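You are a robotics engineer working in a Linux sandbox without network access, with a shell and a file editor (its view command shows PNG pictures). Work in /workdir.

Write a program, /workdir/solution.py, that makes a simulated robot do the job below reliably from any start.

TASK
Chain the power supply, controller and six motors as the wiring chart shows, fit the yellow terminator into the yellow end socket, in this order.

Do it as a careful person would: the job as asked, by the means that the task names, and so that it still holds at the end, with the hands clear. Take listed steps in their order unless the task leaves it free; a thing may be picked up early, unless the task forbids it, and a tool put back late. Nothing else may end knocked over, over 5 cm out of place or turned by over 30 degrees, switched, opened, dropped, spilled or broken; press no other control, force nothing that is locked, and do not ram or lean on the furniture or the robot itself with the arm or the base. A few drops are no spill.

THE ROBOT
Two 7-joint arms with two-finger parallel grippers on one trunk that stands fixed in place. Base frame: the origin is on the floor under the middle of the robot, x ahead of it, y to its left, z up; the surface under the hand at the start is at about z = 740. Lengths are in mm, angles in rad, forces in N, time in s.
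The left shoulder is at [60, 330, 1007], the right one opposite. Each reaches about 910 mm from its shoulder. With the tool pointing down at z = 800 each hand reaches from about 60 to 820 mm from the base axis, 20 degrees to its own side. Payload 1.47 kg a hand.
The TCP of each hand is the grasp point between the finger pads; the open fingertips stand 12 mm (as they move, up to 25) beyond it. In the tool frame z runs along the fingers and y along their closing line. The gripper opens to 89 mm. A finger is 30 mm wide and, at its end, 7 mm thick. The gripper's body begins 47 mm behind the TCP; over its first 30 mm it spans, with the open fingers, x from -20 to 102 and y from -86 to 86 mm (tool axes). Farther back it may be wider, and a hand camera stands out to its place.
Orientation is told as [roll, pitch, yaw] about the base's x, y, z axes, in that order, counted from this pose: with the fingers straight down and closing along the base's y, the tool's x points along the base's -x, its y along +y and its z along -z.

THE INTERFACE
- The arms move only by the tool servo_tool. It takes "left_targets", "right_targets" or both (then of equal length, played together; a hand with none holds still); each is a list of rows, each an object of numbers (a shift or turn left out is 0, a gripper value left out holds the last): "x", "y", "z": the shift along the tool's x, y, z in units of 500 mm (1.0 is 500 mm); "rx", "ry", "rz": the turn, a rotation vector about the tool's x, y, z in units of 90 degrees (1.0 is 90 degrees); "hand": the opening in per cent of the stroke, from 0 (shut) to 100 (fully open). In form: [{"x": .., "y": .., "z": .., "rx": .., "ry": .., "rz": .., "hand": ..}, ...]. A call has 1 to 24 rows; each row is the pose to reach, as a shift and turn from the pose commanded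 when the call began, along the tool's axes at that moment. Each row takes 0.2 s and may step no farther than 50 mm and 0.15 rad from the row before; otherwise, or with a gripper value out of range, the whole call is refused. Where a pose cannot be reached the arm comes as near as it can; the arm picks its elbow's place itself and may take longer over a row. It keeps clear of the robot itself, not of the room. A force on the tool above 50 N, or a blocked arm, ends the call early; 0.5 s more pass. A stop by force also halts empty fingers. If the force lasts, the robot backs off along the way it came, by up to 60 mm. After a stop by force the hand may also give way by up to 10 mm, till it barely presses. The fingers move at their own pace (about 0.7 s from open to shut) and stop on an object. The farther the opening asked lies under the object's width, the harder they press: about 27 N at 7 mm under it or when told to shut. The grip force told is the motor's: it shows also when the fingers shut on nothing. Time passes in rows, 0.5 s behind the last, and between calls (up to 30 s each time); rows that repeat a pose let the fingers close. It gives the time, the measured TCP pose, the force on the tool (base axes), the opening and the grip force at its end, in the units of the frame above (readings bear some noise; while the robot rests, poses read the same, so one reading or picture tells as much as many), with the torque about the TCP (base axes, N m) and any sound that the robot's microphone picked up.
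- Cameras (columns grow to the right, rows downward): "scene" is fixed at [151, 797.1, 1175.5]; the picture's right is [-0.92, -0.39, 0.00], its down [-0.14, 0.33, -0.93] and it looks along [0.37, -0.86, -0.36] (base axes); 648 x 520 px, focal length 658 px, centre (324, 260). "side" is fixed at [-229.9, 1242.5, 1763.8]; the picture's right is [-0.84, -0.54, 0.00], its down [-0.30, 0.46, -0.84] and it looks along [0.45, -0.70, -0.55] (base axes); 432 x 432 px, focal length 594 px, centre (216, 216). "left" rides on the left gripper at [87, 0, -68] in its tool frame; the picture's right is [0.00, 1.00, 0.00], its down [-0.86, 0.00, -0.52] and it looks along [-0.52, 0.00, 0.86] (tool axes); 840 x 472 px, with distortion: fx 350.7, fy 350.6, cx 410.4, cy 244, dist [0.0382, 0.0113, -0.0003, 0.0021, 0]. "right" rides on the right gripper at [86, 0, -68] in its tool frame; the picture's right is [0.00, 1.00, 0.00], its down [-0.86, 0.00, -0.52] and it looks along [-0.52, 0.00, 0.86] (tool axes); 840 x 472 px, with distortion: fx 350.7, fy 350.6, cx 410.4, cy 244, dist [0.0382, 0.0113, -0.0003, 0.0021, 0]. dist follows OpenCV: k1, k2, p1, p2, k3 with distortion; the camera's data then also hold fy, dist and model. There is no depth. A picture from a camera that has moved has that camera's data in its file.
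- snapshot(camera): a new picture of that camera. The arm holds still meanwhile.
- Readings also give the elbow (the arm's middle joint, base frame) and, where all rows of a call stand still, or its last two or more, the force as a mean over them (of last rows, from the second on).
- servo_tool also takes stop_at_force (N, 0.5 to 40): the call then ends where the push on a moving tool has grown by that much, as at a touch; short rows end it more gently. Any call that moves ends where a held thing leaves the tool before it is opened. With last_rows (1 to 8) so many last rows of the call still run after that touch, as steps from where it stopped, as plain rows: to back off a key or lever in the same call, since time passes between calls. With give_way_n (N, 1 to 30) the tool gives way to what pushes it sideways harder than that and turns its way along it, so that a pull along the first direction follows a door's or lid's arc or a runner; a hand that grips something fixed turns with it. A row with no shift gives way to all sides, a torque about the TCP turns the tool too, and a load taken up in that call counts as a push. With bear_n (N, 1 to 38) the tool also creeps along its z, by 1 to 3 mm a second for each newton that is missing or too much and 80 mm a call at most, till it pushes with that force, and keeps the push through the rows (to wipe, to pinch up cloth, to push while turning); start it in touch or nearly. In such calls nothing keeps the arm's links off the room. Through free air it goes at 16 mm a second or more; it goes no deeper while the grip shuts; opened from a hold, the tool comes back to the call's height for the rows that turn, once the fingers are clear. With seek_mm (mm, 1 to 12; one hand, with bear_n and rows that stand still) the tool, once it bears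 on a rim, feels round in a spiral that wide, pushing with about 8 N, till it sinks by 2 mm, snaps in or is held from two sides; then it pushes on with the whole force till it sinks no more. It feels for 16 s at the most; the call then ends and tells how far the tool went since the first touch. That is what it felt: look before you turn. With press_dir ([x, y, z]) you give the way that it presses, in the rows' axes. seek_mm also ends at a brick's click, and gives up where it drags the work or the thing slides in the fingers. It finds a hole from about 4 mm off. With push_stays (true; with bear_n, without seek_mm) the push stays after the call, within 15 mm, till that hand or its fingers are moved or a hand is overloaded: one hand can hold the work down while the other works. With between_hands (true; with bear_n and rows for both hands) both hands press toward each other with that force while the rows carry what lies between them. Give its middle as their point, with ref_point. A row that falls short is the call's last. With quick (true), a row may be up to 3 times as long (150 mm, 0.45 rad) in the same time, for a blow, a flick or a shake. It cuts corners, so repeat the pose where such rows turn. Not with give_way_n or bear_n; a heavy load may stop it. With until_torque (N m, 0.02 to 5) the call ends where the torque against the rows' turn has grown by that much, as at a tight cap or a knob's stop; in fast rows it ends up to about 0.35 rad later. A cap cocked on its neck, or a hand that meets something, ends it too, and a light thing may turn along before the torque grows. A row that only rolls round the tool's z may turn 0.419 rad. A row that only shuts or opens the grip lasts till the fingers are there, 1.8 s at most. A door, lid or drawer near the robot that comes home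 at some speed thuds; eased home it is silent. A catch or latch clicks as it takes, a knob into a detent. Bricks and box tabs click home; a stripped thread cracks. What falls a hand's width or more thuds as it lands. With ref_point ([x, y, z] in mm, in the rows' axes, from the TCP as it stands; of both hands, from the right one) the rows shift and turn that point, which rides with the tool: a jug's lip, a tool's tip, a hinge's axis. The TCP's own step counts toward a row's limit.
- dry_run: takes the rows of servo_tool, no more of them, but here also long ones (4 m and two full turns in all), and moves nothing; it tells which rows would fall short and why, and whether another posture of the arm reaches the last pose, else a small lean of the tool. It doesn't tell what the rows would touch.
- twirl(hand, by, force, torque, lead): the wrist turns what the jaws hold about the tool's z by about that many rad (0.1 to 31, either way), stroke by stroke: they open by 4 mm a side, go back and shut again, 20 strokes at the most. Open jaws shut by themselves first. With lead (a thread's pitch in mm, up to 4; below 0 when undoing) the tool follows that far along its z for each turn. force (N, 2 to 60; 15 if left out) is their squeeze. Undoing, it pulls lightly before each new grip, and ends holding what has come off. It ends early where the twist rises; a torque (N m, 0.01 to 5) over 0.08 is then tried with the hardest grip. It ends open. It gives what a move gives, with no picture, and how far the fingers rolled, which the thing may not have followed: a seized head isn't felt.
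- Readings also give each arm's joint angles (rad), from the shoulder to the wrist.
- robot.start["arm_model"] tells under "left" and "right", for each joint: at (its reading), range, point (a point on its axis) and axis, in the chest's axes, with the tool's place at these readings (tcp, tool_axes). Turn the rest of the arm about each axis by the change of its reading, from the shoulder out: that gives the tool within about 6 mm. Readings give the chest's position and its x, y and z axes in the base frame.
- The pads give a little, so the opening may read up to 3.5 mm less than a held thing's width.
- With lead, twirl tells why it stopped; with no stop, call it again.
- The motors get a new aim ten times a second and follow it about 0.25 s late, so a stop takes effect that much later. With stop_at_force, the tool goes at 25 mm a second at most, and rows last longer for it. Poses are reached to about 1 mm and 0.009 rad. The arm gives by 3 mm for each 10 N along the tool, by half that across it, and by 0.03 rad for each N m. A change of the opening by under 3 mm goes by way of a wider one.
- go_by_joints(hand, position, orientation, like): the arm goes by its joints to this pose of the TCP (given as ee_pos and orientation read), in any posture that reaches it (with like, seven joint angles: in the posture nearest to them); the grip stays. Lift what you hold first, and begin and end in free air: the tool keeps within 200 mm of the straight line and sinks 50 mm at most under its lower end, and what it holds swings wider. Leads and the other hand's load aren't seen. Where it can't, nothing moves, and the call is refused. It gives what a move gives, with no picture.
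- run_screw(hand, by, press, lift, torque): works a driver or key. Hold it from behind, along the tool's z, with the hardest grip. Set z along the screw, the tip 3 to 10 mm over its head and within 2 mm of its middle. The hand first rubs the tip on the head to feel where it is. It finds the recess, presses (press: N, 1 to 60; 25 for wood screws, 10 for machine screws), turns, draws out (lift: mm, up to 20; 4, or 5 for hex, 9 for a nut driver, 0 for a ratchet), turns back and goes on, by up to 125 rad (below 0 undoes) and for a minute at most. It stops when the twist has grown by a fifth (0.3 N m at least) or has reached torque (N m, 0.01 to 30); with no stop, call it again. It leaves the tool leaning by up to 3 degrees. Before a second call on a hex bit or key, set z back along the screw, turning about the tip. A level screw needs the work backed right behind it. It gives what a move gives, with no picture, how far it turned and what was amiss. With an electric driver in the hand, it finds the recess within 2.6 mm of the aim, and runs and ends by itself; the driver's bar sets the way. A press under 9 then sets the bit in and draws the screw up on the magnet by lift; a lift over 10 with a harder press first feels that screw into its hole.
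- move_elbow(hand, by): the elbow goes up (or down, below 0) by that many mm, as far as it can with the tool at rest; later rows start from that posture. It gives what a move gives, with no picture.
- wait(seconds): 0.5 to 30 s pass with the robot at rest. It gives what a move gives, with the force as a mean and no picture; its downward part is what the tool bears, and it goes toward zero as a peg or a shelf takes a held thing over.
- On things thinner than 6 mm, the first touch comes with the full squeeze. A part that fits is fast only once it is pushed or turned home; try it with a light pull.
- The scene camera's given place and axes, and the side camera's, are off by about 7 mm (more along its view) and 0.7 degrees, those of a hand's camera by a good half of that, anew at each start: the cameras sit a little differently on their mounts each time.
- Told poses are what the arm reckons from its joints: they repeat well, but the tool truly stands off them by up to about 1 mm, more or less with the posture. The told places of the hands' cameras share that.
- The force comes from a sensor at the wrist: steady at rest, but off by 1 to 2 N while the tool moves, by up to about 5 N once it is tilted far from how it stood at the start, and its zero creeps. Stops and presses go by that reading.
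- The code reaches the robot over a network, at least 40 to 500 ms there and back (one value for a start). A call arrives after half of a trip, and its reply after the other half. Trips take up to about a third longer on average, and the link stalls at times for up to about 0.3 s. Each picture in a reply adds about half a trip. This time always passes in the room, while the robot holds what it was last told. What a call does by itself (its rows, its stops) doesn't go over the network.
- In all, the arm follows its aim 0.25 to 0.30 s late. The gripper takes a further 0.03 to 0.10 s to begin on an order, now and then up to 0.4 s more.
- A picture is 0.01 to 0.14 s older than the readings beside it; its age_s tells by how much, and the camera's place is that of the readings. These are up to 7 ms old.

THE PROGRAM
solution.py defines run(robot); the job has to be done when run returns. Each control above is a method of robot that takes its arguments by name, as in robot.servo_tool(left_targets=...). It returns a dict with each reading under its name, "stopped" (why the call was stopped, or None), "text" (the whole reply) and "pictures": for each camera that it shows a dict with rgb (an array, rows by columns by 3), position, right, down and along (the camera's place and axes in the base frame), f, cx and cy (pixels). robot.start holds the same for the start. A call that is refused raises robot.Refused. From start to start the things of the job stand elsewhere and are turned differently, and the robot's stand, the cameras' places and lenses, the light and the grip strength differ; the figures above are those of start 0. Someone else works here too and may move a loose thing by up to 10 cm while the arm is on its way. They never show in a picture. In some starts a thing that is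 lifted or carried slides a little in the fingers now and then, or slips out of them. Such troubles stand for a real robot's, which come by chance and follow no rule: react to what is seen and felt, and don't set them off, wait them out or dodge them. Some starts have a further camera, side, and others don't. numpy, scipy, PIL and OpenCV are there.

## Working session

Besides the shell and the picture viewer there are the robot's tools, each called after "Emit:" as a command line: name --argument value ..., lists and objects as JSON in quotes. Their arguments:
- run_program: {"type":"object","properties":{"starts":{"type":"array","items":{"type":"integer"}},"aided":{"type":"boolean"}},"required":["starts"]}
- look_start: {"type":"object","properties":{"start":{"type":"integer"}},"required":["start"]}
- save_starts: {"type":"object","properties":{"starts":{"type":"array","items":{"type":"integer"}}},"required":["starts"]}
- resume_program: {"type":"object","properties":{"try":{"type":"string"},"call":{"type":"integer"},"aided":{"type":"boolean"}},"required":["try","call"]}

Start 0 reads:
time_s: 0.0
left_ee_pos: [456.7, 76.1, 1022.7]
left_orientation: [0.0, 0.0, 0.0]
left_contact_force: [0.0, 0.0, 0.0]
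left_moment: [0.0, 0.0, 0.0]
left_opening: 88.8
left_gripper_force: 0.0
left_joint angles: [0.483, -0.024, 0.086, 1.908, 0.002, 1.258, -2.573]
left_elbow: [97.7, 305.1, 1301.1]
right_ee_pos: [403.1, -323.5, 1066.7]
right_orientation: [-0.002, 0.0, 0.0]
right_contact_force: [0.0, 0.0, 0.0]
right_moment: [0.0, 0.0, 0.0]
right_opening: 88.8
right_gripper_force: 0.0
right_joint angles: [1.037, -0.684, -0.723, 2.171, -0.431, 1.525, -2.683]
right_elbow: [11.0, -481.1, 1259.2]
chest position: [-0.0, 0.0, 1006.9]
chest axes: [[1.0, 0.0, 0.0], [0.0, 1.0, 0.0], [0.0, 0.0, 1.0]]
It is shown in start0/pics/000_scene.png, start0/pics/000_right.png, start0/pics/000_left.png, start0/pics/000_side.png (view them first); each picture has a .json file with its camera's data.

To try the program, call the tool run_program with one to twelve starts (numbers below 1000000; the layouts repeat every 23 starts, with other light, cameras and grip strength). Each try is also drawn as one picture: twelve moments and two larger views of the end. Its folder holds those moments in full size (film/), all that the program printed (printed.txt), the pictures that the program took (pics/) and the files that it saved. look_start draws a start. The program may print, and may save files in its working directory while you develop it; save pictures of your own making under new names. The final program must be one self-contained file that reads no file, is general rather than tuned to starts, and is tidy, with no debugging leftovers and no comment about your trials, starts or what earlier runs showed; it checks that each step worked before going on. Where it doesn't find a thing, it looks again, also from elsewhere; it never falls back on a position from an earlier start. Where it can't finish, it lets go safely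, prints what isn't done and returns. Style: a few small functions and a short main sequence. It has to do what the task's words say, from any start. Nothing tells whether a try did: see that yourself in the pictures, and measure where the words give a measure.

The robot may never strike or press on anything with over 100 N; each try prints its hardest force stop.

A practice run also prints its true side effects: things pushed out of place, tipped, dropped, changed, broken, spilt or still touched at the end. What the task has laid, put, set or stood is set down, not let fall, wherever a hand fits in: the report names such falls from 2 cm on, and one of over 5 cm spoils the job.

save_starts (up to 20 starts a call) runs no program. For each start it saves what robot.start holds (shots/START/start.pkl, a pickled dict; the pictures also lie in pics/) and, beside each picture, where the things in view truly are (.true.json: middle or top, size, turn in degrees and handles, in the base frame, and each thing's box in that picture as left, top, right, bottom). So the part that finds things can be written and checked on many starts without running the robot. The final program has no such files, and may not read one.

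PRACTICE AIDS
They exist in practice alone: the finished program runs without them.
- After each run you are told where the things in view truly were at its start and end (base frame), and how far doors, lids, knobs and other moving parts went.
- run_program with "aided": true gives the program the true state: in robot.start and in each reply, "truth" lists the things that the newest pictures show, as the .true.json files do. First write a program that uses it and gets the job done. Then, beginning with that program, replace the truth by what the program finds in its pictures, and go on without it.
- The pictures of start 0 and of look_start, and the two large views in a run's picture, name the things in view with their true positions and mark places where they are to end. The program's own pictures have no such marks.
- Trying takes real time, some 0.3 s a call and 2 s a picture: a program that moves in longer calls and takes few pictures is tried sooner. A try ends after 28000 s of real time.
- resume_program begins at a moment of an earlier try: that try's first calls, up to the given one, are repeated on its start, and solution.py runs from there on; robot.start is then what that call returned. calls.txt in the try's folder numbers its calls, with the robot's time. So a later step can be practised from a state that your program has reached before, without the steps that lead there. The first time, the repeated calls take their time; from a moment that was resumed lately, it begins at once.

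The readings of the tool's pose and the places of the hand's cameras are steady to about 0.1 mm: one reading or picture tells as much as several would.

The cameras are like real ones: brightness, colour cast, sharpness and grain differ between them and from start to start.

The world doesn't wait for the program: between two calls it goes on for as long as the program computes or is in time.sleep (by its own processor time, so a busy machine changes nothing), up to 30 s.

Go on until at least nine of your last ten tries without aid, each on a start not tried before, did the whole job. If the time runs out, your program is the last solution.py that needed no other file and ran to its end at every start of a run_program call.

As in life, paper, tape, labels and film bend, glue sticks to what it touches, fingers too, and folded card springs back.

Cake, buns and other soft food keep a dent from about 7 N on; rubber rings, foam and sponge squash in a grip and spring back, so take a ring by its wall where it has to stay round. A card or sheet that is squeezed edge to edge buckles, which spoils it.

```bash
cd /workdir; ls -laR . | head -50; cat start0/pics/*.json; nproc; free -g; python3 -c "import cv2, scipy, numpy; print(cv2.__version__, scipy.__version__, numpy.__version__)"; pip list 2>/dev/null
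```

```text
.:
total 16
drwxr-xr-x  4 agent agent 4096 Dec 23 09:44 .
drwxr-xr-x 22 root  root  4096 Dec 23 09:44 ..
drwxr-xr-x  2 agent agent 4096 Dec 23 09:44 pics
drwxr-xr-x  3 agent agent 4096 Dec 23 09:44 start0

./pics:
total 8
drwxr-xr-x 2 agent agent 4096 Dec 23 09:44 .
drwxr-xr-x 4 agent agent 4096 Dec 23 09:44 ..

./start0:
total 12
drwxr-xr-x 3 agent agent 4096 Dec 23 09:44 .
drwxr-xr-x 4 agent agent 4096 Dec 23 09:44 ..
drwxr-xr-x 2 agent agent 4096 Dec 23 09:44 pics

./start0/pics:
total 1860
drwxr-xr-x 2 agent agent   4096 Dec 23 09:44 .
drwxr-xr-x 3 agent agent   4096 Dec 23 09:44 ..
-rw-r--r-- 1 agent agent    270 Jan  1  1970 000_left.json
-rw-r--r-- 1 agent agent 544888 Jan  1  1970 000_left.png
-rw-r--r-- 1 agent agent    273 Jan  1  1970 000_right.json
-rw-r--r-- 1 agent agent 521081 Jan  1  1970 000_right.png
-rw-r--r-- 1 agent agent    197 Jan  1  1970 000_scene.json
-rw-r--r-- 1 agent agent 495478 Jan  1  1970 000_scene.png
-rw-r--r-- 1 agent agent    199 Jan  1  1970 000_side.json
-rw-r--r-- 1 agent agent 310406 Jan  1  1970 000_side.png
{"position": [369.7, 76.6, 1090.6], "right": [-0.0016, 1.0, 0.0003], "down": [0.8552, 0.0012, 0.5183], "along": [0.5183, 0.0011, -0.8552], "f": 350.7, "cx": 410.4, "cy": 244.0, "fy": 350.6, "dist": [0.0382, 0.0113, -0.0003, 0.0021, 0], "model": "radial", "age_s": 0.047}{"position": [316.3, -322.8, 1134.1], "right": [-0.0009, 1.0, -0.001], "down": [0.8553, 0.0013, 0.5181], "along": [0.5181, -0.0004, -0.8553], "f": 350.7, "cx": 410.4, "cy": 244.0, "fy": 350.6, "dist": [0.0382, 0.0113, -0.0003, 0.0021, 0], "model": "radial", "age_s": 0.026}{"position": [151.0, 797.1, 1175.5], "right": [-0.9187, -0.3948, 0.0], "down": [-0.1419, 0.3301, -0.9332], "along": [0.3685, -0.8574, -0.3593], "f": 657.6, "cx": 324.0, "cy": 260.0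, "age_s": 0.024}{"position": [-229.9, 1242.5, 1763.8], "right": [-0.8435, -0.5372, 0.0], "down": [-0.2951, 0.4634, -0.8355], "along": [0.4488, -0.7048, -0.5494], "f": 593.5, "cx": 216.0, "cy": 216.0, "age_s": 0.024}2
               total        used        free      shared  buff/cache   available
Mem:               3           0           3           0           0           3
Swap:              0           0           0
4.12.0 1.16.1 2.3.5
```

View /workdir/start0/pics/000_scene.png

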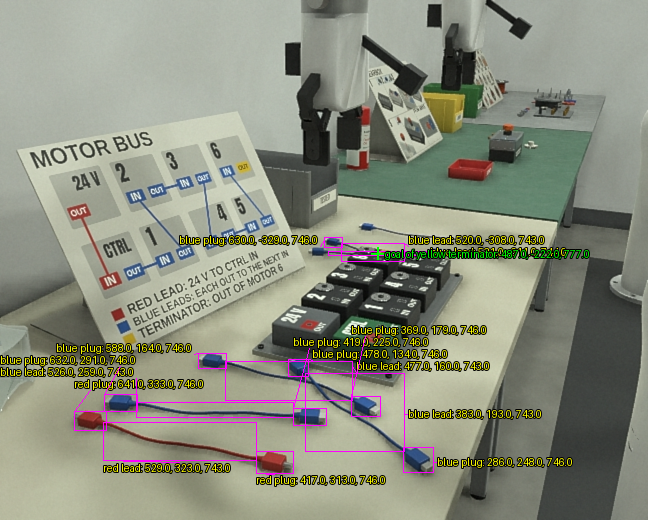

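View /workdir/start0/pics/000_left.png

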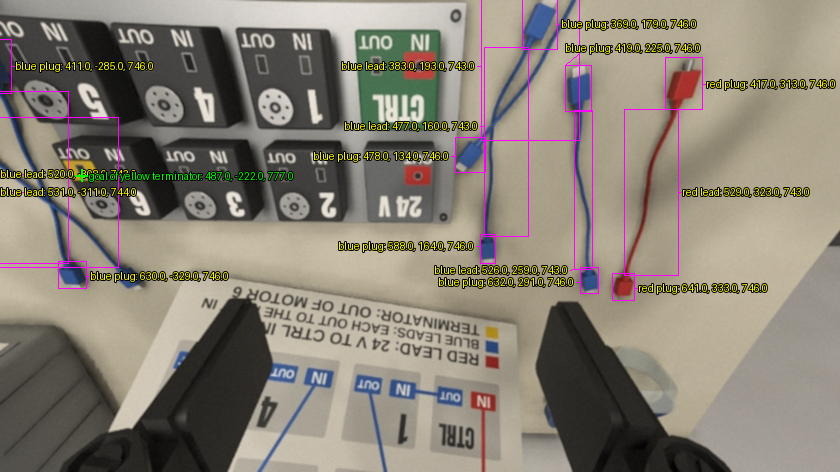

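View /workdir/start0/pics/000_right.png

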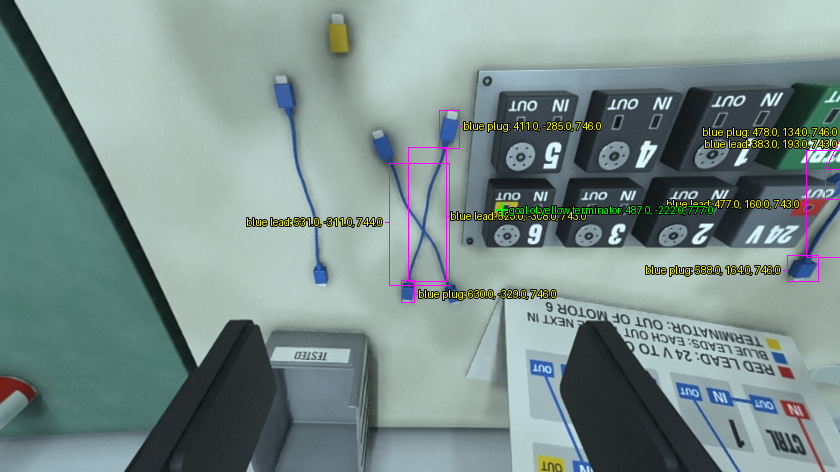

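View /workdir/start0/pics/000_side.png

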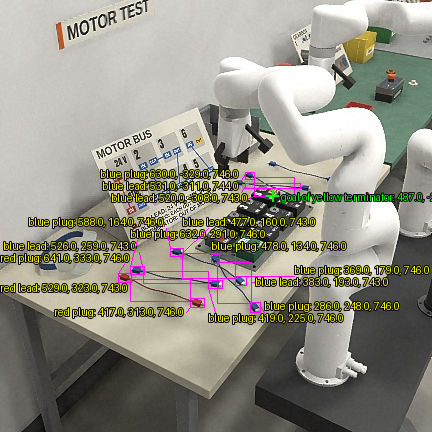

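Emit:
save_starts --starts '[0,1,2,3,4,5,6,7,8,9,10,11]'

```text
shots/0: start.pkl, pics/000_scene.true.json, pics/000_right.true.json, pics/000_left.true.json, pics/000_side.true.json
shots/1: start.pkl, pics/000_scene.true.json, pics/000_right.true.json, pics/000_left.true.json, pics/000_side.true.json
shots/2: start.pkl, pics/000_scene.true.json, pics/000_right.true.json, pics/000_left.true.json, pics/000_side.true.json
shots/3: start.pkl, pics/000_scene.true.json, pics/000_right.true.json, pics/000_left.true.json, pics/000_side.true.json
shots/4: start.pkl, pics/000_scene.true.json, pics/000_right.true.json, pics/000_left.true.json, pics/000_side.true.json
shots/5: start.pkl, pics/000_scene.true.json, pics/000_right.true.json, pics/000_left.true.json, pics/000_side.true.json
shots/6: start.pkl, pics/000_scene.true.json, pics/000_right.true.json, pics/000_left.true.json, pics/000_side.true.json
shots/7: start.pkl, pics/000_scene.true.json, pics/000_right.true.json, pics/000_left.true.json, pics/000_side.true.json
shots/8: start.pkl, pics/000_scene.true.json, pics/000_right.true.json, pics/000_left.true.json, pics/000_side.true.json
shots/9: start.pkl, pics/000_scene.true.json, pics/000_right.true.json, pics/000_left.true.json, pics/000_side.true.json
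shots/10: start.pkl, pics/000_scene.true.json, pics/000_right.true.json, pics/000_left.true.json, pics/000_side.true.json
shots/11: start.pkl, pics/000_scene.true.json, pics/000_right.true.json, pics/000_left.true.json, pics/000_side.true.json
```

```bash
cd /workdir; ls -R shots/0; cat shots/0/pics/000_right.true.json; echo; cat shots/0/pics/000_left.true.json; echo; python3 -c "
import pickle
s=pickle.load(open('shots/0/start.pkl','rb'))
for k,v in s.items():
    if k=='pictures':
        for c,p in v.items(): print(c,{a:(b.shape if a=='rgb' else b) for a,b in p.items()})
    else: print(k,':',v)
"
```

```text
shots/0:
pics
start.pkl

shots/0/pics:
000_left.json
000_left.png
000_left.true.json
000_right.json
000_right.png
000_right.true.json
000_scene.json
000_scene.png
000_scene.true.json
000_side.json
000_side.png
000_side.true.json
{"time_s": 0.0, "things": [{"name": "red lead", "centre": [529.0, 323.0, 743.0], "corners": [[623.0, 332.0, 746.0], [436.0, 315.0, 746.0], [436.0, 315.0, 746.0], [623.0, 332.0, 746.0]], "top_z": 746.0}, {"name": "red plug", "centre": [417.0, 313.0, 746.0], "size": [16.0, 12.0, 39.0], "yaw": -85.0, "tilt": 90, "foot_top_z": [740.0, 752.0]}, {"name": "red plug", "centre": [641.0, 333.0, 746.0], "size": [16.0, 12.0, 39.0], "yaw": -85.0, "tilt": 90, "foot_top_z": [740.0, 752.0]}, {"name": "blue lead", "centre": [383.0, 193.0, 743.0], "corners": [[301.0, 240.0, 746.0], [301.0, 240.0, 746.0], [463.0, 144.0, 747.0], [463.0, 144.0, 747.0]], "top_z": 747.0, "box": [855, 156, 874, 172]}, {"name": "blue plug", "centre": [286.0, 248.0, 746.0], "size": [16.0, 12.0, 37.0], "yaw": -120.0, "tilt": 90, "foot_top_z": [740.0, 752.0]}, {"name": "blue plug", "centre": [478.0, 134.0, 746.0], "size": [16.0, 12.0, 37.0], "yaw": -124.0, "tilt": 89, "foot_top_z":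 [740.0, 753.0], "box": [825, 169, 860, 199]}, {"name": "blue lead", "centre": [526.0, 259.0, 743.0], "corners": [[615.0, 286.0, 746.0], [436.0, 230.0, 746.0], [436.0, 230.0, 746.0], [615.0, 286.0, 746.0]], "top_z": 746.0}, {"name": "blue plug", "centre": [419.0, 225.0, 746.0], "size": [16.0, 12.0, 37.0], "yaw": -73.0, "tilt": 90, "foot_top_z": [740.0, 752.0]}, {"name": "blue plug", "centre": [632.0, 291.0, 746.0], "size": [16.0, 12.0, 37.0], "yaw": -73.0, "tilt": 90, "foot_top_z": [740.0, 752.0]}, {"name": "blue lead", "centre": [477.0, 160.0, 743.0], "corners": [[386.0, 174.0, 746.0], [386.0, 174.0, 746.0], [571.0, 162.0, 746.0], [571.0, 162.0, 746.0]], "top_z": 746.0, "box": [806, 150, 875, 257]}, {"name": "blue plug", "centre": [369.0, 179.0, 746.0], "size": [16.0, 12.0, 37.0], "yaw": -110.0, "tilt": 90, "foot_top_z": [740.0, 752.0]}, {"name": "blue plug", "centre": [588.0, 164.0, 746.0], "size": [16.0, 12.0, 37.0], "yaw": -82.0, "tilt": 90, "foot_top_z": [740.0, 752.0], "box": [787, 255, 818, 281]}, {"name": "blue lead", "centre": [520.0, -308.0, 743.0], "corners": [[428.0, -289.0, 746.0], [428.0, -289.0, 746.0], [612.0, -327.0, 746.0], [612.0, -327.0, 746.0]], "top_z": 746.0, "box": [408, 147, 446, 281]}, {"name": "blue plug", "centre": [411.0, -285.0, 746.0], "size": [16.0, 12.0, 37.0], "yaw": -100.0, "tilt": 90, "foot_top_z": [740.0, 752.0], "box": [439, 110, 459, 148]}, {"name": "blue plug", "centre": [630.0, -329.0, 746.0], "size": [16.0, 12.0, 37.0], "yaw": -97.0, "tilt": 90, "foot_top_z": [740.0, 752.0], "box": [401, 280, 414, 302]}, {"name": "blue lead", "centre": [531.0, -311.0, 744.0], "corners": [[618.0, -274.0, 746.0], [445.0, -349.0, 746.0], [445.0, -349.0, 746.0], [618.0, -274.0, 746.0]], "top_z": 746.0, "box": [389, 163, 449, 285]}]}
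{"time_s": 0.0, "things": [{"name": "red lead", "centre": [529.0, 323.0, 743.0], "corners": [[623.0, 332.0, 746.0], [436.0, 315.0, 746.0], [436.0, 315.0, 746.0], [623.0, 332.0, 746.0]], "top_z": 746.0, "box": [624, 109, 678, 275]}, {"name": "red plug", "centre": [417.0, 313.0, 746.0], "size": [16.0, 12.0, 39.0], "yaw": -85.0, "tilt": 90, "foot_top_z": [740.0, 752.0], "box": [665, 57, 702, 109]}, {"name": "red plug", "centre": [641.0, 333.0, 746.0], "size": [16.0, 12.0, 39.0], "yaw": -85.0, "tilt": 90, "foot_top_z": [740.0, 752.0], "box": [612, 273, 634, 300]}, {"name": "blue lead", "centre": [383.0, 193.0, 743.0], "corners": [[301.0, 240.0, 746.0], [301.0, 240.0, 746.0], [463.0, 144.0, 747.0], [463.0, 144.0, 747.0]], "top_z": 747.0, "box": [481, -4, 579, 140]}, {"name": "blue plug", "centre": [286.0, 248.0, 746.0], "size": [16.0, 12.0, 37.0], "yaw": -120.0, "tilt": 90, "foot_top_z": [740.0, 752.0]}, {"name": "blue plug", "centre": [478.0, 134.0, 746.0], "size": [16.0, 12.0, 37.0], "yaw": -124.0, "tilt": 89, "foot_top_z": [740.0, 753.0], "box": [455, 137, 485, 172]}, {"name": "blue lead", "centre": [526.0, 259.0, 743.0], "corners": [[615.0, 286.0, 746.0], [436.0, 230.0, 746.0], [436.0, 230.0, 746.0], [615.0, 286.0, 746.0]], "top_z": 746.0, "box": [574, 110, 592, 269]}, {"name": "blue plug", "centre": [419.0, 225.0, 746.0], "size": [16.0, 12.0, 37.0], "yaw": -73.0, "tilt": 90, "foot_top_z": [740.0, 752.0], "box": [565, 65, 591, 111]}, {"name": "blue plug", "centre": [632.0, 291.0, 746.0], "size": [16.0, 12.0, 37.0], "yaw": -73.0, "tilt": 90, "foot_top_z": [740.0, 752.0], "box": [580, 267, 598, 293]}, {"name": "blue lead", "centre": [477.0, 160.0, 743.0], "corners": [[386.0, 174.0, 746.0], [386.0, 174.0, 746.0], [571.0, 162.0, 746.0], [571.0, 162.0, 746.0]], "top_z": 746.0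, "box": [484, 47, 528, 236]}, {"name": "blue plug", "centre": [369.0, 179.0, 746.0], "size": [16.0, 12.0, 37.0], "yaw": -110.0, "tilt": 90, "foot_top_z": [740.0, 752.0], "box": [522, -3, 557, 49]}, {"name": "blue plug", "centre": [588.0, 164.0, 746.0], "size": [16.0, 12.0, 37.0], "yaw": -82.0, "tilt": 90, "foot_top_z": [740.0, 752.0], "box": [480, 234, 495, 263]}, {"name": "blue lead", "centre": [520.0, -308.0, 743.0], "corners": [[428.0, -289.0, 746.0], [428.0, -289.0, 746.0], [612.0, -327.0, 746.0], [612.0, -327.0, 746.0]], "top_z": 746.0, "box": [-3, 91, 68, 263]}, {"name": "blue plug", "centre": [411.0, -285.0, 746.0], "size": [16.0, 12.0, 37.0], "yaw": -100.0, "tilt": 90, "foot_top_z": [740.0, 752.0], "box": [-39, 39, 11, 93]}, {"name": "blue plug", "centre": [630.0, -329.0, 746.0], "size": [16.0, 12.0, 37.0], "yaw": -97.0, "tilt": 90, "foot_top_z": [740.0, 752.0], "box": [58, 261, 86, 288]}, {"name": "blue lead", "centre": [531.0, -311.0, 744.0], "corners": [[618.0, -274.0, 746.0], [445.0, -349.0, 746.0], [445.0, -349.0, 746.0], [618.0, -274.0, 746.0]], "top_z": 746.0, "box": [-49, 117, 118, 267]}]}
stopped : None
text : time_s: 0.0
left_ee_pos: [456.7, 76.1, 1022.7]
left_orientation: [0.0, 0.0, 0.0]
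left_contact_force: [0.0, 0.0, 0.0]
left_moment: [0.0, 0.0, 0.0]
left_opening: 88.8
left_gripper_force: 0.0
left_joint angles: [0.483, -0.024, 0.086, 1.908, 0.002, 1.258, -2.573]
left_elbow: [97.7, 305.1, 1301.1]
right_ee_pos: [403.1, -323.5, 1066.7]
right_orientation: [-0.002, 0.0, 0.0]
right_contact_force: [0.0, 0.0, 0.0]
right_moment: [0.0, 0.0, 0.0]
right_opening: 88.8
right_gripper_force: 0.0
right_joint angles: [1.037, -0.684, -0.723, 2.171, -0.431, 1.525, -2.683]
right_elbow: [11.0, -481.1, 1259.2]
chest position: [-0.0, 0.0, 1006.9]
chest axes: [[1.0, 0.0, 0.0], [0.0, 1.0, 0.0], [0.0, 0.0, 1.0]]
time_s : 0.0
left_ee_pos : [456.7, 76.1, 1022.7]
left_orientation : [0.0, 0.0, 0.0]
left_contact_force : [0.0, 0.0, 0.0]
left_moment : [0.0, 0.0, 0.0]
left_opening : 88.8
left_gripper_force : 0.0
left_joint angles : [0.483, -0.024, 0.086, 1.908, 0.002, 1.258, -2.573]
left_elbow : [97.7, 305.1, 1301.1]
right_ee_pos : [403.1, -323.5, 1066.7]
right_orientation : [-0.002, 0.0, 0.0]
right_contact_force : [0.0, 0.0, 0.0]
right_moment : [0.0, 0.0, 0.0]
right_opening : 88.8
right_gripper_force : 0.0
right_joint angles : [1.037, -0.684, -0.723, 2.171, -0.431, 1.525, -2.683]
right_elbow : [11.0, -481.1, 1259.2]
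chest position : [-0.0, 0.0, 1006.9]
chest axes : [[1.0, 0.0, 0.0], [0.0, 1.0, 0.0], [0.0, 0.0, 1.0]]
scene {'position': array([ 151. ,  797.1, 1175.5]), 'right': array([-0.9187, -0.3948,  0.    ]), 'down': array([-0.1419,  0.3301, -0.9332]), 'along': array([ 0.3685, -0.8574, -0.3593]), 'f': 657.6, 'cx': 324.0, 'cy': 260.0, 'age_s': 0.024, 'rgb': (520, 648, 3)}
right {'position': array([ 316.3, -322.8, 1134.1]), 'right': array([-9.e-04,  1.e+00, -1.e-03]), 'down': array([0.8553, 0.0013, 0.5181]), 'along': array([ 5.181e-01, -4.000e-04, -8.553e-01]), 'f': 350.7, 'cx': 410.4, 'cy': 244.0, 'fy': 350.6, 'dist': array([ 0.0382,  0.0113, -0.0003,  0.0021,  0.    ]), 'model': 'radial', 'age_s': 0.026, 'rgb': (472, 840, 3)}
left {'position': array([ 369.7,   76.6, 1090.6]), 'right': array([-1.6e-03,  1.0e+00,  3.0e-04]), 'down': array([0.8552, 0.0012, 0.5183]), 'along': array([ 0.5183,  0.0011, -0.8552]), 'f': 350.7, 'cx': 410.4, 'cy': 244.0, 'fy': 350.6, 'dist': array([ 0.0382,  0.0113, -0.0003,  0.0021,  0.    ]), 'model': 'radial', 'age_s': 0.047, 'rgb': (472, 840, 3)}
side {'position': array([-229.9, 1242.5, 1763.8]), 'right': array([-0.8435, -0.5372,  0.    ]), 'down': array([-0.2951,  0.4634, -0.8355]), 'along': array([ 0.4488, -0.7048, -0.5494]), 'f': 593.5, 'cx': 216.0, 'cy': 216.0, 'age_s': 0.024, 'rgb': (432, 432, 3)}
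arm_model : {'left': {'at': [0.48311, -0.02409, 0.0857, 1.90747, 0.00227, 1.25873, -2.57296], 'range': [[-3.05433, 3.05433], [-2.02458, 2.05949], [-3.05433, 3.05433], [-0.05236, 3.15905], [-3.05433, 3.05433], [-1.65806, 3.10669], [-3.05433, 3.05433]], 'point': [[60.0, 330.0, 0.0], [60.0, 330.0, 0.0], [53.7, 333.3, 292.9], [98.0, 305.0, 294.2], [392.6, 116.7, 262.6], [392.6, 116.7, 262.6], [456.7, 75.8, 165.5]], 'axis': [[0.0, 0.0, -1.0], [0.4646, 0.8855, 0.0], [0.0214, -0.0112, -0.9997], [0.5387, 0.8425, 0.0021], [-0.802, 0.512, 0.3076], [0.5381, 0.8429, -0.0001], [0.0006, -0.0003, 1.0]], 'slides': [False, False, False, False, False, False, False], 'tcp': [456.6, 75.8, 15.7], 'tool_axes': [[-1.0, -0.0004, 0.0006], [-0.0004, 1.0, 0.0003], [-0.0006, 0.0003, -1.0]]}, 'right': {'at': [1.03585, -0.6833, -0.72187, 2.17032, -0.43145, 1.52542, -2.68309], 'range': [[-3.05433, 3.05433], [-2.02458, 2.05949], [-3.05433, 3.05433], [-0.05236, 3.15905], [-3.05433, 3.05433], [-1.65806, 3.10669], [-3.05433, 3.05433]], 'point': [[60.0, -330.0, 0.0], [60.0, -330.0, 0.0], [-34.3, -489.2, 227.2], [11.1, -480.5, 252.1], [335.2, -356.8, 306.6], [335.2, -356.8, 306.6], [403.3, -323.2, 209.5]], 'axis': [[0.0, 0.0, 1.0], [-0.8603, 0.5097, 0.0], [-0.3218, -0.5432, 0.7755], [-0.3846, 0.8234, 0.4172], [0.8959, 0.4419, -0.0464], [-0.4424, 0.8968, -0.0006], [-0.0006, -0.001, -1.0]], 'slides': [False, False, False, False, False, False, False], 'tcp': [403.2, -323.4, 59.7], 'tool_axes': [[-1.0, 0.0003, 0.0006], [0.0003, 1.0, -0.001], [-0.0006, -0.001, -1.0]]}}
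```

```bash
cd /workdir; mkdir -p v; python3 -c "
import pickle,numpy as np,cv2
for g in range(2):
    rows=[]
    for i in range(g*6,g*6+6):
        s=pickle.load(open(f'shots/{i}/start.pkl','rb'))
        print(i,s['left_ee_pos'],s['left_orientation'],s['right_ee_pos'],s['right_orientation'],s['chest position'],list(s['pictures']), s['pictures']['scene']['position'], s['pictures']['left']['f'])
        rows.append(s['pictures']['scene']['rgb'])
    im=np.vstack([np.hstack(rows[:3]),np.hstack(rows[3:])])
    cv2.imwrite(f'v/scene{g}.png',im[...,::-1])
for g in range(3):
    rows=[]
    for i in range(g*4,g*4+4):
        s=pickle.load(open(f'shots/{i}/start.pkl','rb'))
        rows.append(np.hstack([s['pictures'][c]['rgb'][::-1,::-1] for c in ('left','right')]))
    cv2.imwrite(f'v/hand{g}.png',np.vstack(rows)[...,::-1])
"
```

```text
0 [456.7, 76.1, 1022.7] [0.0, 0.0, 0.0] [403.1, -323.5, 1066.7] [-0.002, 0.0, 0.0] [-0.0, 0.0, 1006.9] ['scene', 'right', 'left', 'side'] [ 151.   797.1 1175.5] 350.7
1 [460.8, 46.6, 1020.2] [0.0, 0.0, 0.0] [498.0, -334.5, 1033.2] [-0.003, 0.0, 0.002] [-0.2, -0.0, 1007.2] ['scene', 'right', 'left', 'side'] [ 196.1 -919.7 1260.8] 350.7
2 [425.8, 181.4, 1020.4] [0.0, -0.002, 0.0] [423.9, -186.3, 1035.5] [0.0, 0.0, 0.0] [-0.1, -0.2, 1006.9] ['scene', 'right', 'left', 'side'] [ 275.  -898.9 1169.7] 350.7
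3 [421.7, 190.4, 1012.9] [0.0, 0.0, 0.0] [424.9, -184.8, 1016.0] [0.001, 0.0, -0.002] [-0.1, -0.0, 1007.1] ['scene', 'right', 'left', 'side'] [ 422.6 -836.3 1269.8] 350.7
4 [372.7, 117.7, 1094.1] [0.0, -0.002, -0.002] [375.0, -270.9, 1068.1] [0.0, -0.002, 0.0] [0.0, -0.0, 1007.0] ['scene', 'right', 'left', 'side'] [ -31.3 -792.5 1195.2] 350.7
5 [383.2, 80.6, 1081.9] [-0.002, 0.002, 0.002] [549.2, -313.4, 995.4] [0.0, -0.002, 0.0] [0.1, 0.1, 1007.1] ['scene', 'right', 'left', 'side'] [ 276.2  889.8 1237.7] 350.7
6 [563.7, 256.7, 1005.5] [0.002, 0.0, 0.002] [460.1, -212.2, 1010.5] [0.0, -0.002, -0.002] [0.0, -0.0, 1006.9] ['scene', 'right', 'left', 'side'] [ 415.5  931.3 1235.2] 350.7
7 [385.1, 70.7, 1057.2] [0.0, 0.0, 0.0] [381.6, -261.4, 1103.9] [0.002, -0.002, 0.0] [0.1, 0.0, 1007.0] ['scene', 'right', 'left', 'side'] [  48.3  808.1 1085.5] 350.7
8 [453.7, 93.4, 995.2] [0.0, -0.002, 0.0] [409.0, -217.5, 1027.0] [0.002, -0.002, 0.0] [0.0, -0.0, 1007.0] ['scene', 'right', 'left', 'side'] [ -52.5 -741.1 1054. ] 350.7
9 [484.8, 91.3, 1079.4] [0.0, 0.0, 0.0] [489.5, -323.9, 999.5] [0.0, 0.0, 0.0] [-0.0, -0.0, 1007.0] ['scene', 'right', 'left', 'side'] [ -47.1 -908.3 1075.8] 350.7
10 [466.4, 230.8, 1003.9] [0.002, 0.002, 0.0] [430.3, -170.1, 1062.3] [0.0, -0.002, 0.0] [0.1, 0.1, 1007.0] ['scene', 'right', 'left', 'side'] [ -35.5 1201.2 1343.5] 350.7
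11 [379.0, 99.8, 1063.7] [0.0, 0.0, 0.0] [438.6, -298.5, 1001.5] [0.0, 0.0, 0.0] [0.0, -0.1, 1007.0] ['scene', 'right', 'left', 'side'] [ 146.7  791.9 1129.2] 350.7
```

View /workdir/v/scene0.png

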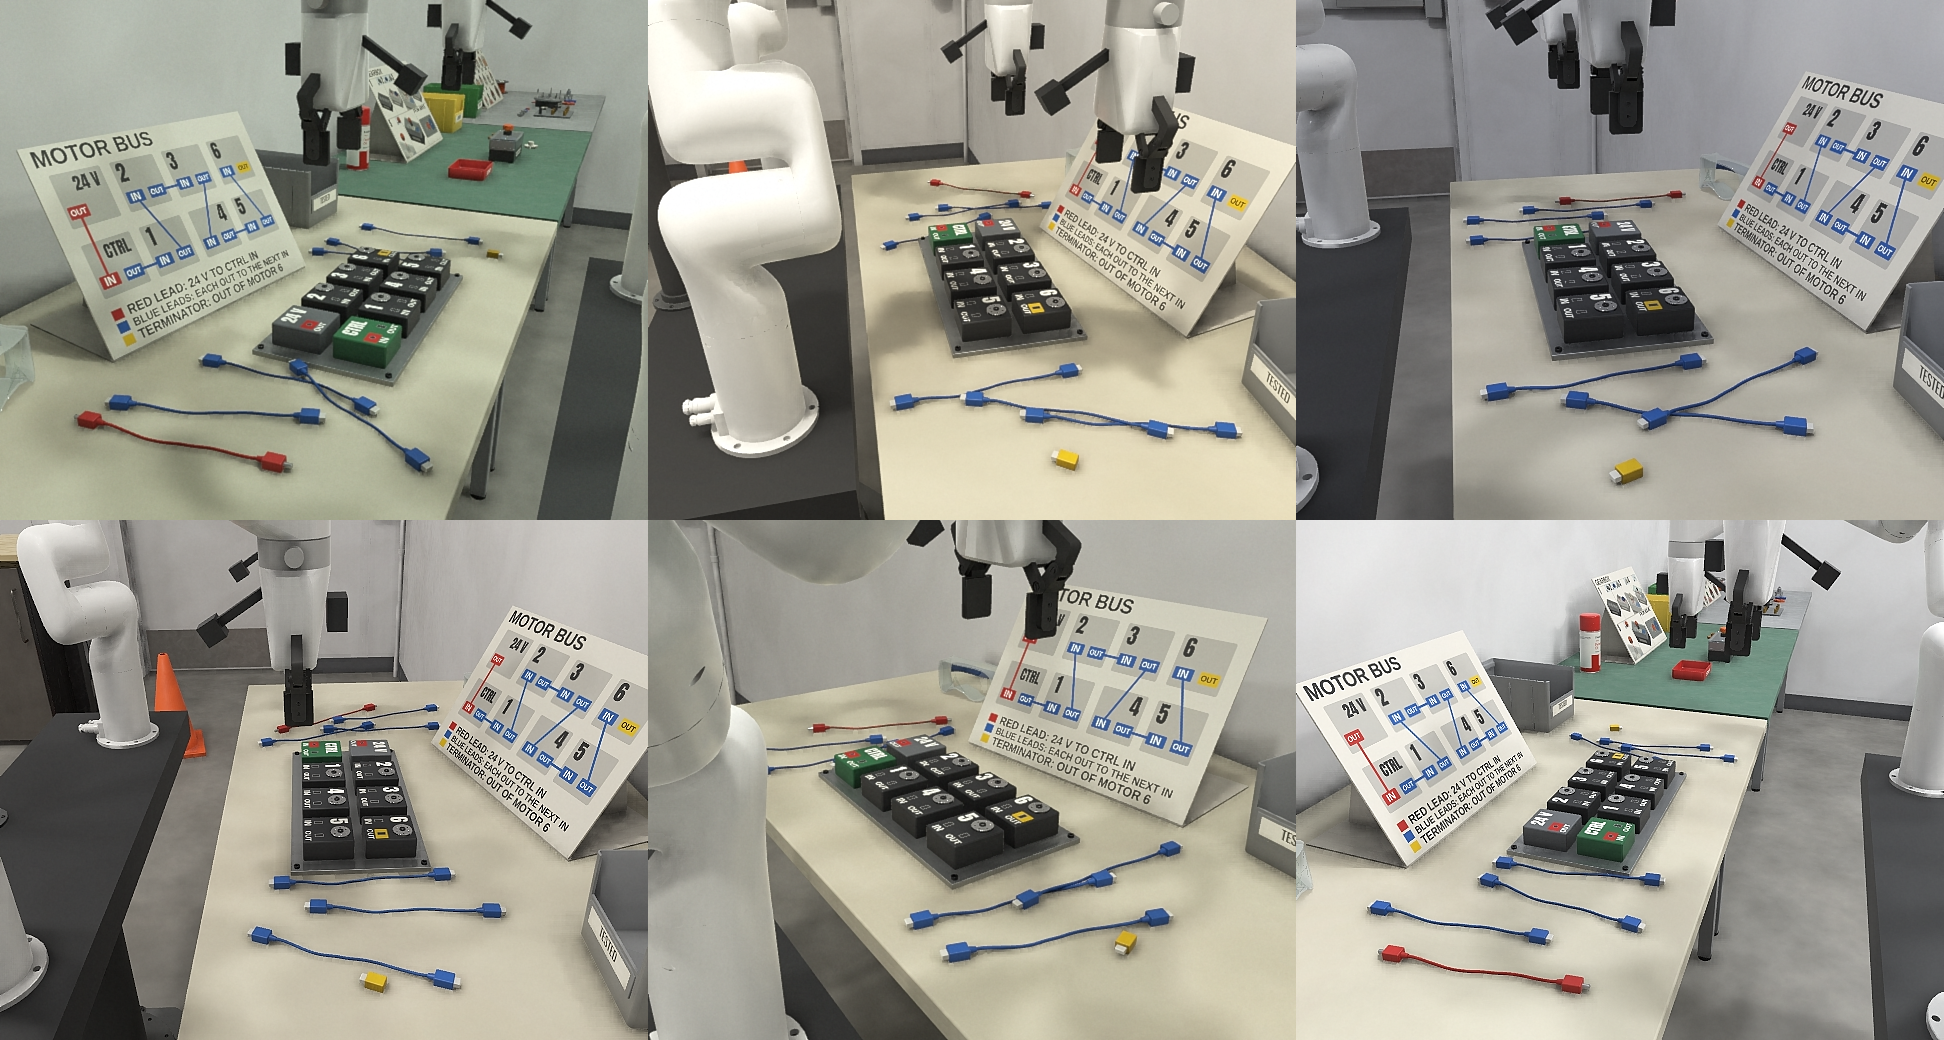

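View /workdir/v/hand0.png

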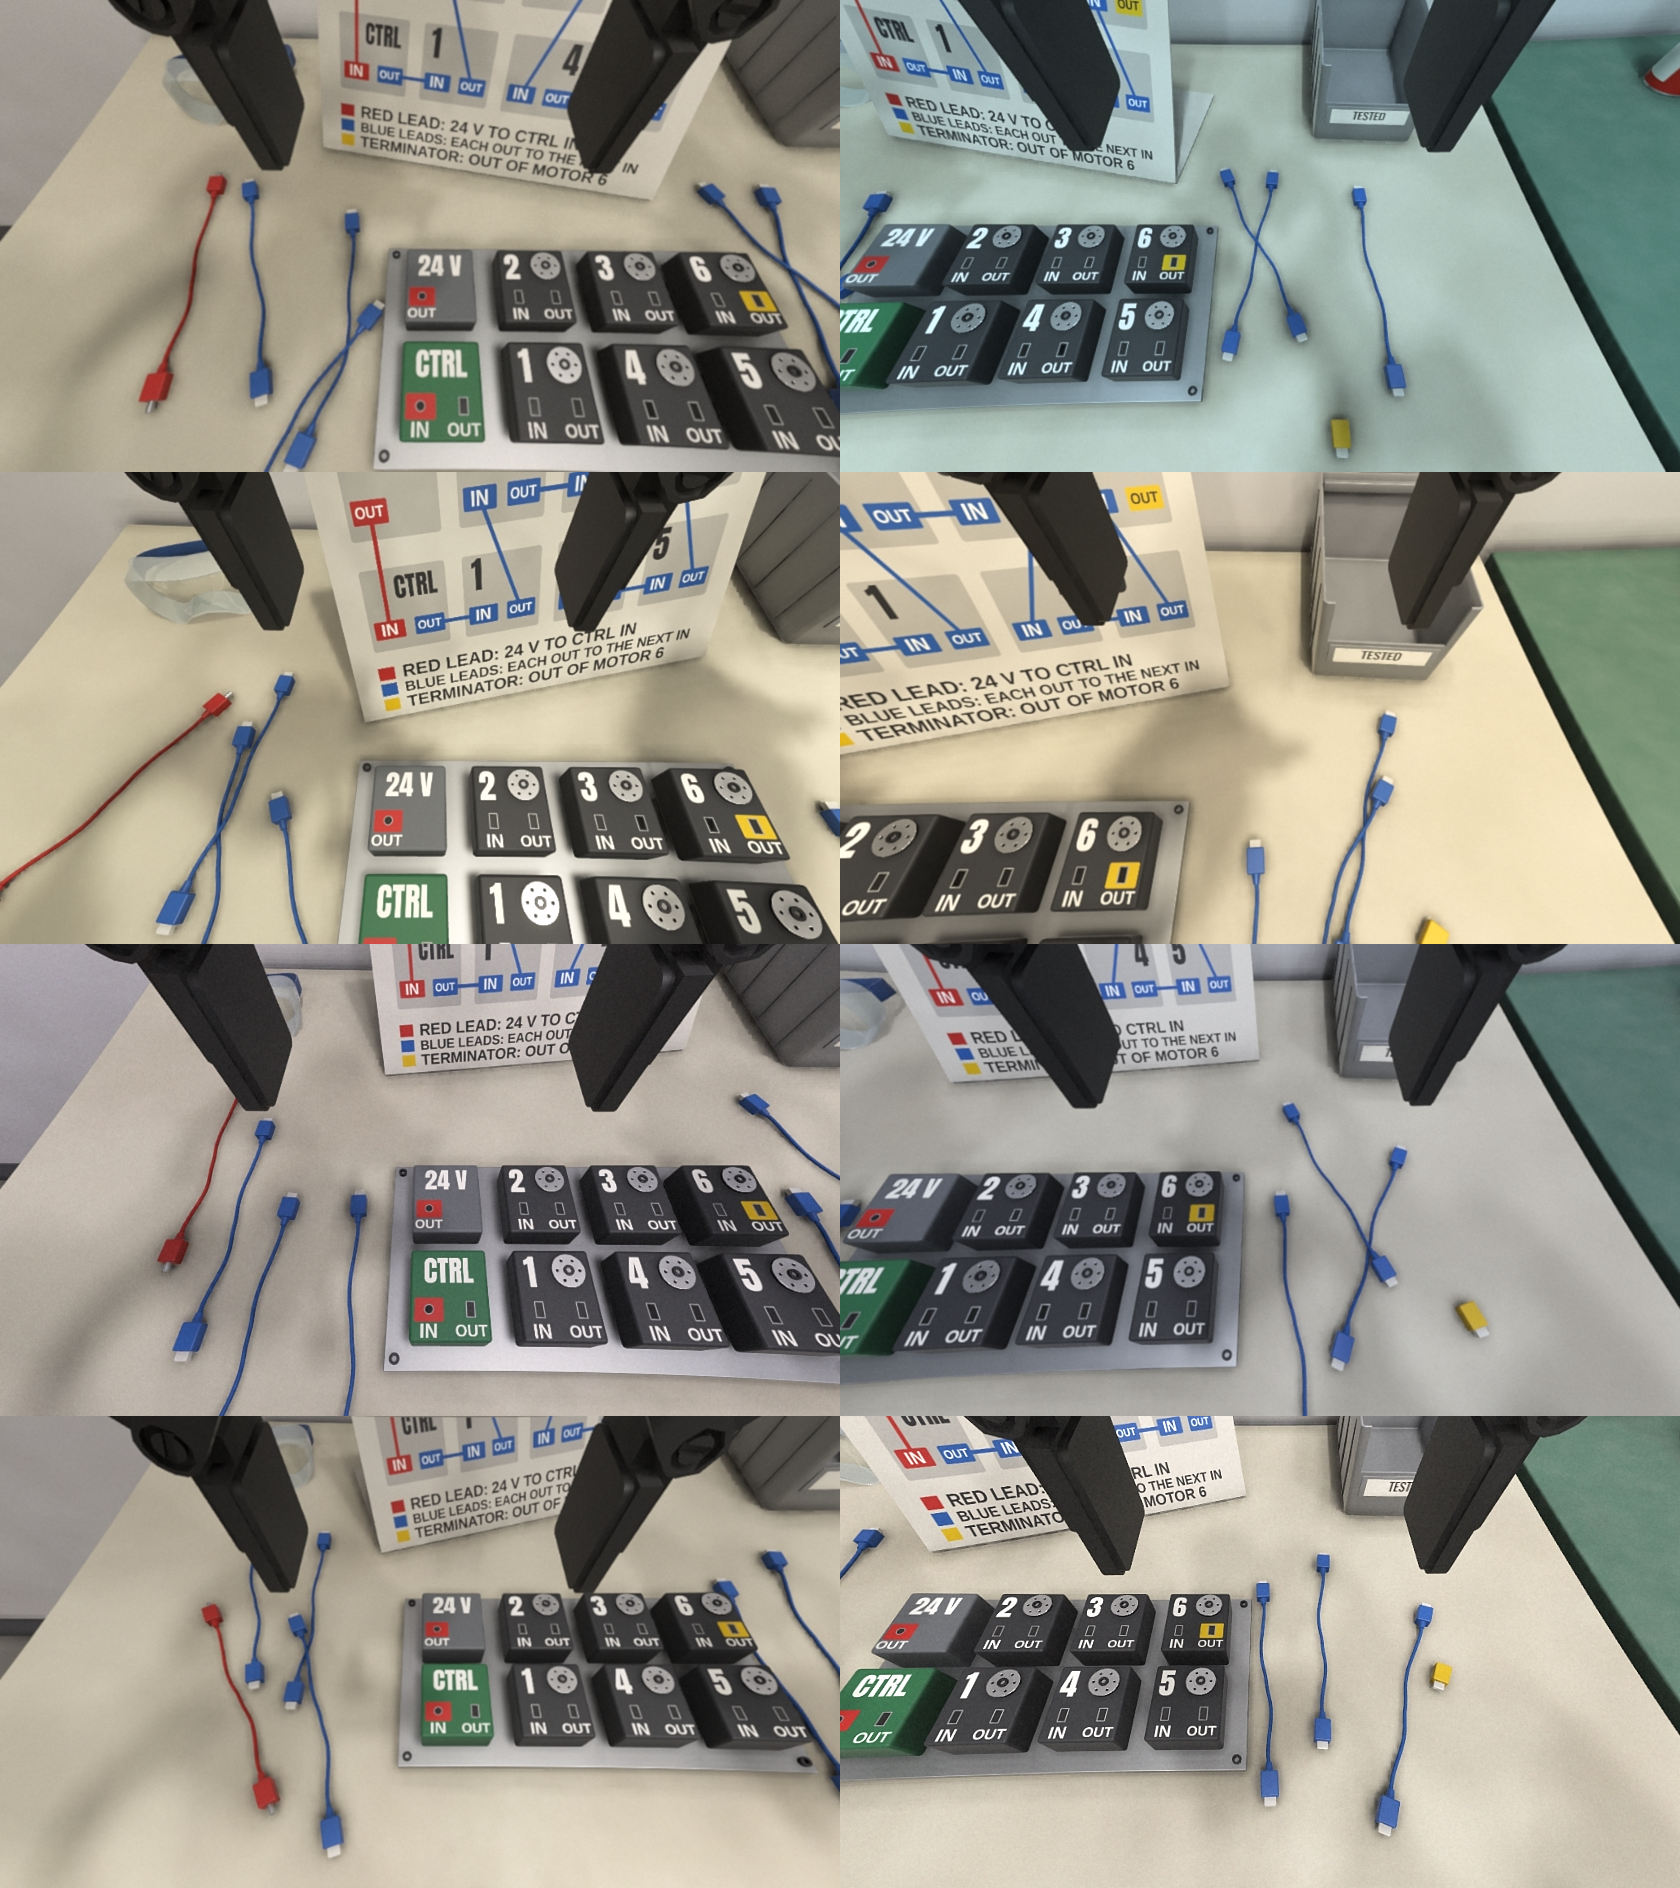

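Emit:
save_starts --starts '[12,13,14,15,16,17,18,19,20,21,22]'

```text
shots/12: start.pkl, pics/000_scene.true.json, pics/000_right.true.json, pics/000_left.true.json, pics/000_side.true.json
shots/13: start.pkl, pics/000_scene.true.json, pics/000_right.true.json, pics/000_left.true.json, pics/000_side.true.json
shots/14: start.pkl, pics/000_scene.true.json, pics/000_right.true.json, pics/000_left.true.json, pics/000_side.true.json
shots/15: start.pkl, pics/000_scene.true.json, pics/000_right.true.json, pics/000_left.true.json, pics/000_side.true.json
shots/16: start.pkl, pics/000_scene.true.json, pics/000_right.true.json, pics/000_left.true.json, pics/000_side.true.json
shots/17: start.pkl, pics/000_scene.true.json, pics/000_right.true.json, pics/000_left.true.json, pics/000_side.true.json
shots/18: start.pkl, pics/000_scene.true.json, pics/000_right.true.json, pics/000_left.true.json, pics/000_side.true.json
shots/19: start.pkl, pics/000_scene.true.json, pics/000_right.true.json, pics/000_left.true.json, pics/000_side.true.json
shots/20: start.pkl, pics/000_scene.true.json, pics/000_right.true.json, pics/000_left.true.json, pics/000_side.true.json
shots/21: start.pkl, pics/000_scene.true.json, pics/000_right.true.json, pics/000_left.true.json, pics/000_side.true.json
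shots/22: start.pkl, pics/000_scene.true.json, pics/000_right.true.json, pics/000_left.true.json, pics/000_side.true.json
```

```bash
cd /workdir; python3 -c "
import pickle,numpy as np,cv2
ims=[]
for i in range(4,23):
    s=pickle.load(open(f'shots/{i}/start.pkl','rb'))
    print(i,s['left_ee_pos'],s['right_ee_pos'],s['chest position'],list(s['pictures']), s['pictures']['left']['f'])
    im=np.hstack([s['pictures'][c]['rgb'][::-1,::-1] for c in ('left','right')])
    im=cv2.resize(im,None,fx=0.58,fy=0.58,interpolation=cv2.INTER_AREA)
    cv2.putText(im,str(i),(5,25),0,0.9,(255,0,0),2)
    ims.append(im)
ims.append(ims[0]*0)
for g in range(2):
    a=ims[g*10:g*10+10]
    cv2.imwrite(f'v/hand{g}.png',np.hstack([np.vstack(a[:5]),np.vstack(a[5:])])[...,::-1])
"
```

```text
4 [372.7, 117.7, 1094.1] [375.0, -270.9, 1068.1] [0.0, -0.0, 1007.0] ['scene', 'right', 'left', 'side'] 350.7
5 [383.2, 80.6, 1081.9] [549.2, -313.4, 995.4] [0.1, 0.1, 1007.1] ['scene', 'right', 'left', 'side'] 350.7
6 [563.7, 256.7, 1005.5] [460.1, -212.2, 1010.5] [0.0, -0.0, 1006.9] ['scene', 'right', 'left', 'side'] 350.7
7 [385.1, 70.7, 1057.2] [381.6, -261.4, 1103.9] [0.1, 0.0, 1007.0] ['scene', 'right', 'left', 'side'] 350.7
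8 [453.7, 93.4, 995.2] [409.0, -217.5, 1027.0] [0.0, -0.0, 1007.0] ['scene', 'right', 'left', 'side'] 350.7
9 [484.8, 91.3, 1079.4] [489.5, -323.9, 999.5] [-0.0, -0.0, 1007.0] ['scene', 'right', 'left', 'side'] 350.7
10 [466.4, 230.8, 1003.9] [430.3, -170.1, 1062.3] [0.1, 0.1, 1007.0] ['scene', 'right', 'left', 'side'] 350.7
11 [379.0, 99.8, 1063.7] [438.6, -298.5, 1001.5] [0.0, -0.1, 1007.0] ['scene', 'right', 'left', 'side'] 350.7
12 [423.9, 185.5, 1059.6] [410.2, -214.4, 1081.7] [-0.1, 0.1, 1007.1] ['scene', 'right', 'left', 'side'] 350.7
13 [414.4, 205.7, 1034.2] [367.6, -135.5, 1076.5] [0.0, 0.1, 1007.1] ['scene', 'right', 'left', 'side'] 350.7
14 [442.6, 135.4, 1031.3] [397.9, -236.4, 1103.7] [-0.1, 0.2, 1007.0] ['scene', 'right', 'left', 'side'] 350.7
15 [461.4, -31.5, 973.5] [393.5, -361.0, 1069.4] [0.1, 0.1, 1007.2] ['scene', 'right', 'left', 'side'] 350.7
16 [447.1, 120.4, 1003.7] [394.7, -242.3, 1048.0] [-0.0, 0.1, 1007.1] ['scene', 'right', 'left', 'side'] 350.7
17 [391.9, 554.1, 1099.9] [410.8, -212.4, 1053.8] [0.0, -0.0, 1007.0] ['scene', 'right', 'left', 'side'] 350.7
18 [445.0, 127.4, 994.6] [413.9, -206.6, 1020.6] [0.0, -0.0, 1007.0] ['scene', 'right', 'left', 'side'] 350.7
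19 [413.6, 206.9, 1019.0] [486.0, -113.1, 1049.3] [-0.1, -0.0, 1006.9] ['scene', 'right', 'left', 'side'] 350.7
20 [350.7, 174.5, 1099.2] [450.1, -209.2, 1078.5] [0.1, 0.0, 1006.8] ['scene', 'right', 'left', 'side'] 350.7
21 [430.6, 169.9, 1005.3] [428.7, -174.7, 1037.9] [-0.1, -0.2, 1006.9] ['scene', 'right', 'left', 'side'] 350.7
22 [442.6, 135.0, 998.7] [506.7, -301.9, 994.8] [-0.0, -0.0, 1006.9] ['scene', 'right', 'left', 'side'] 350.7
```

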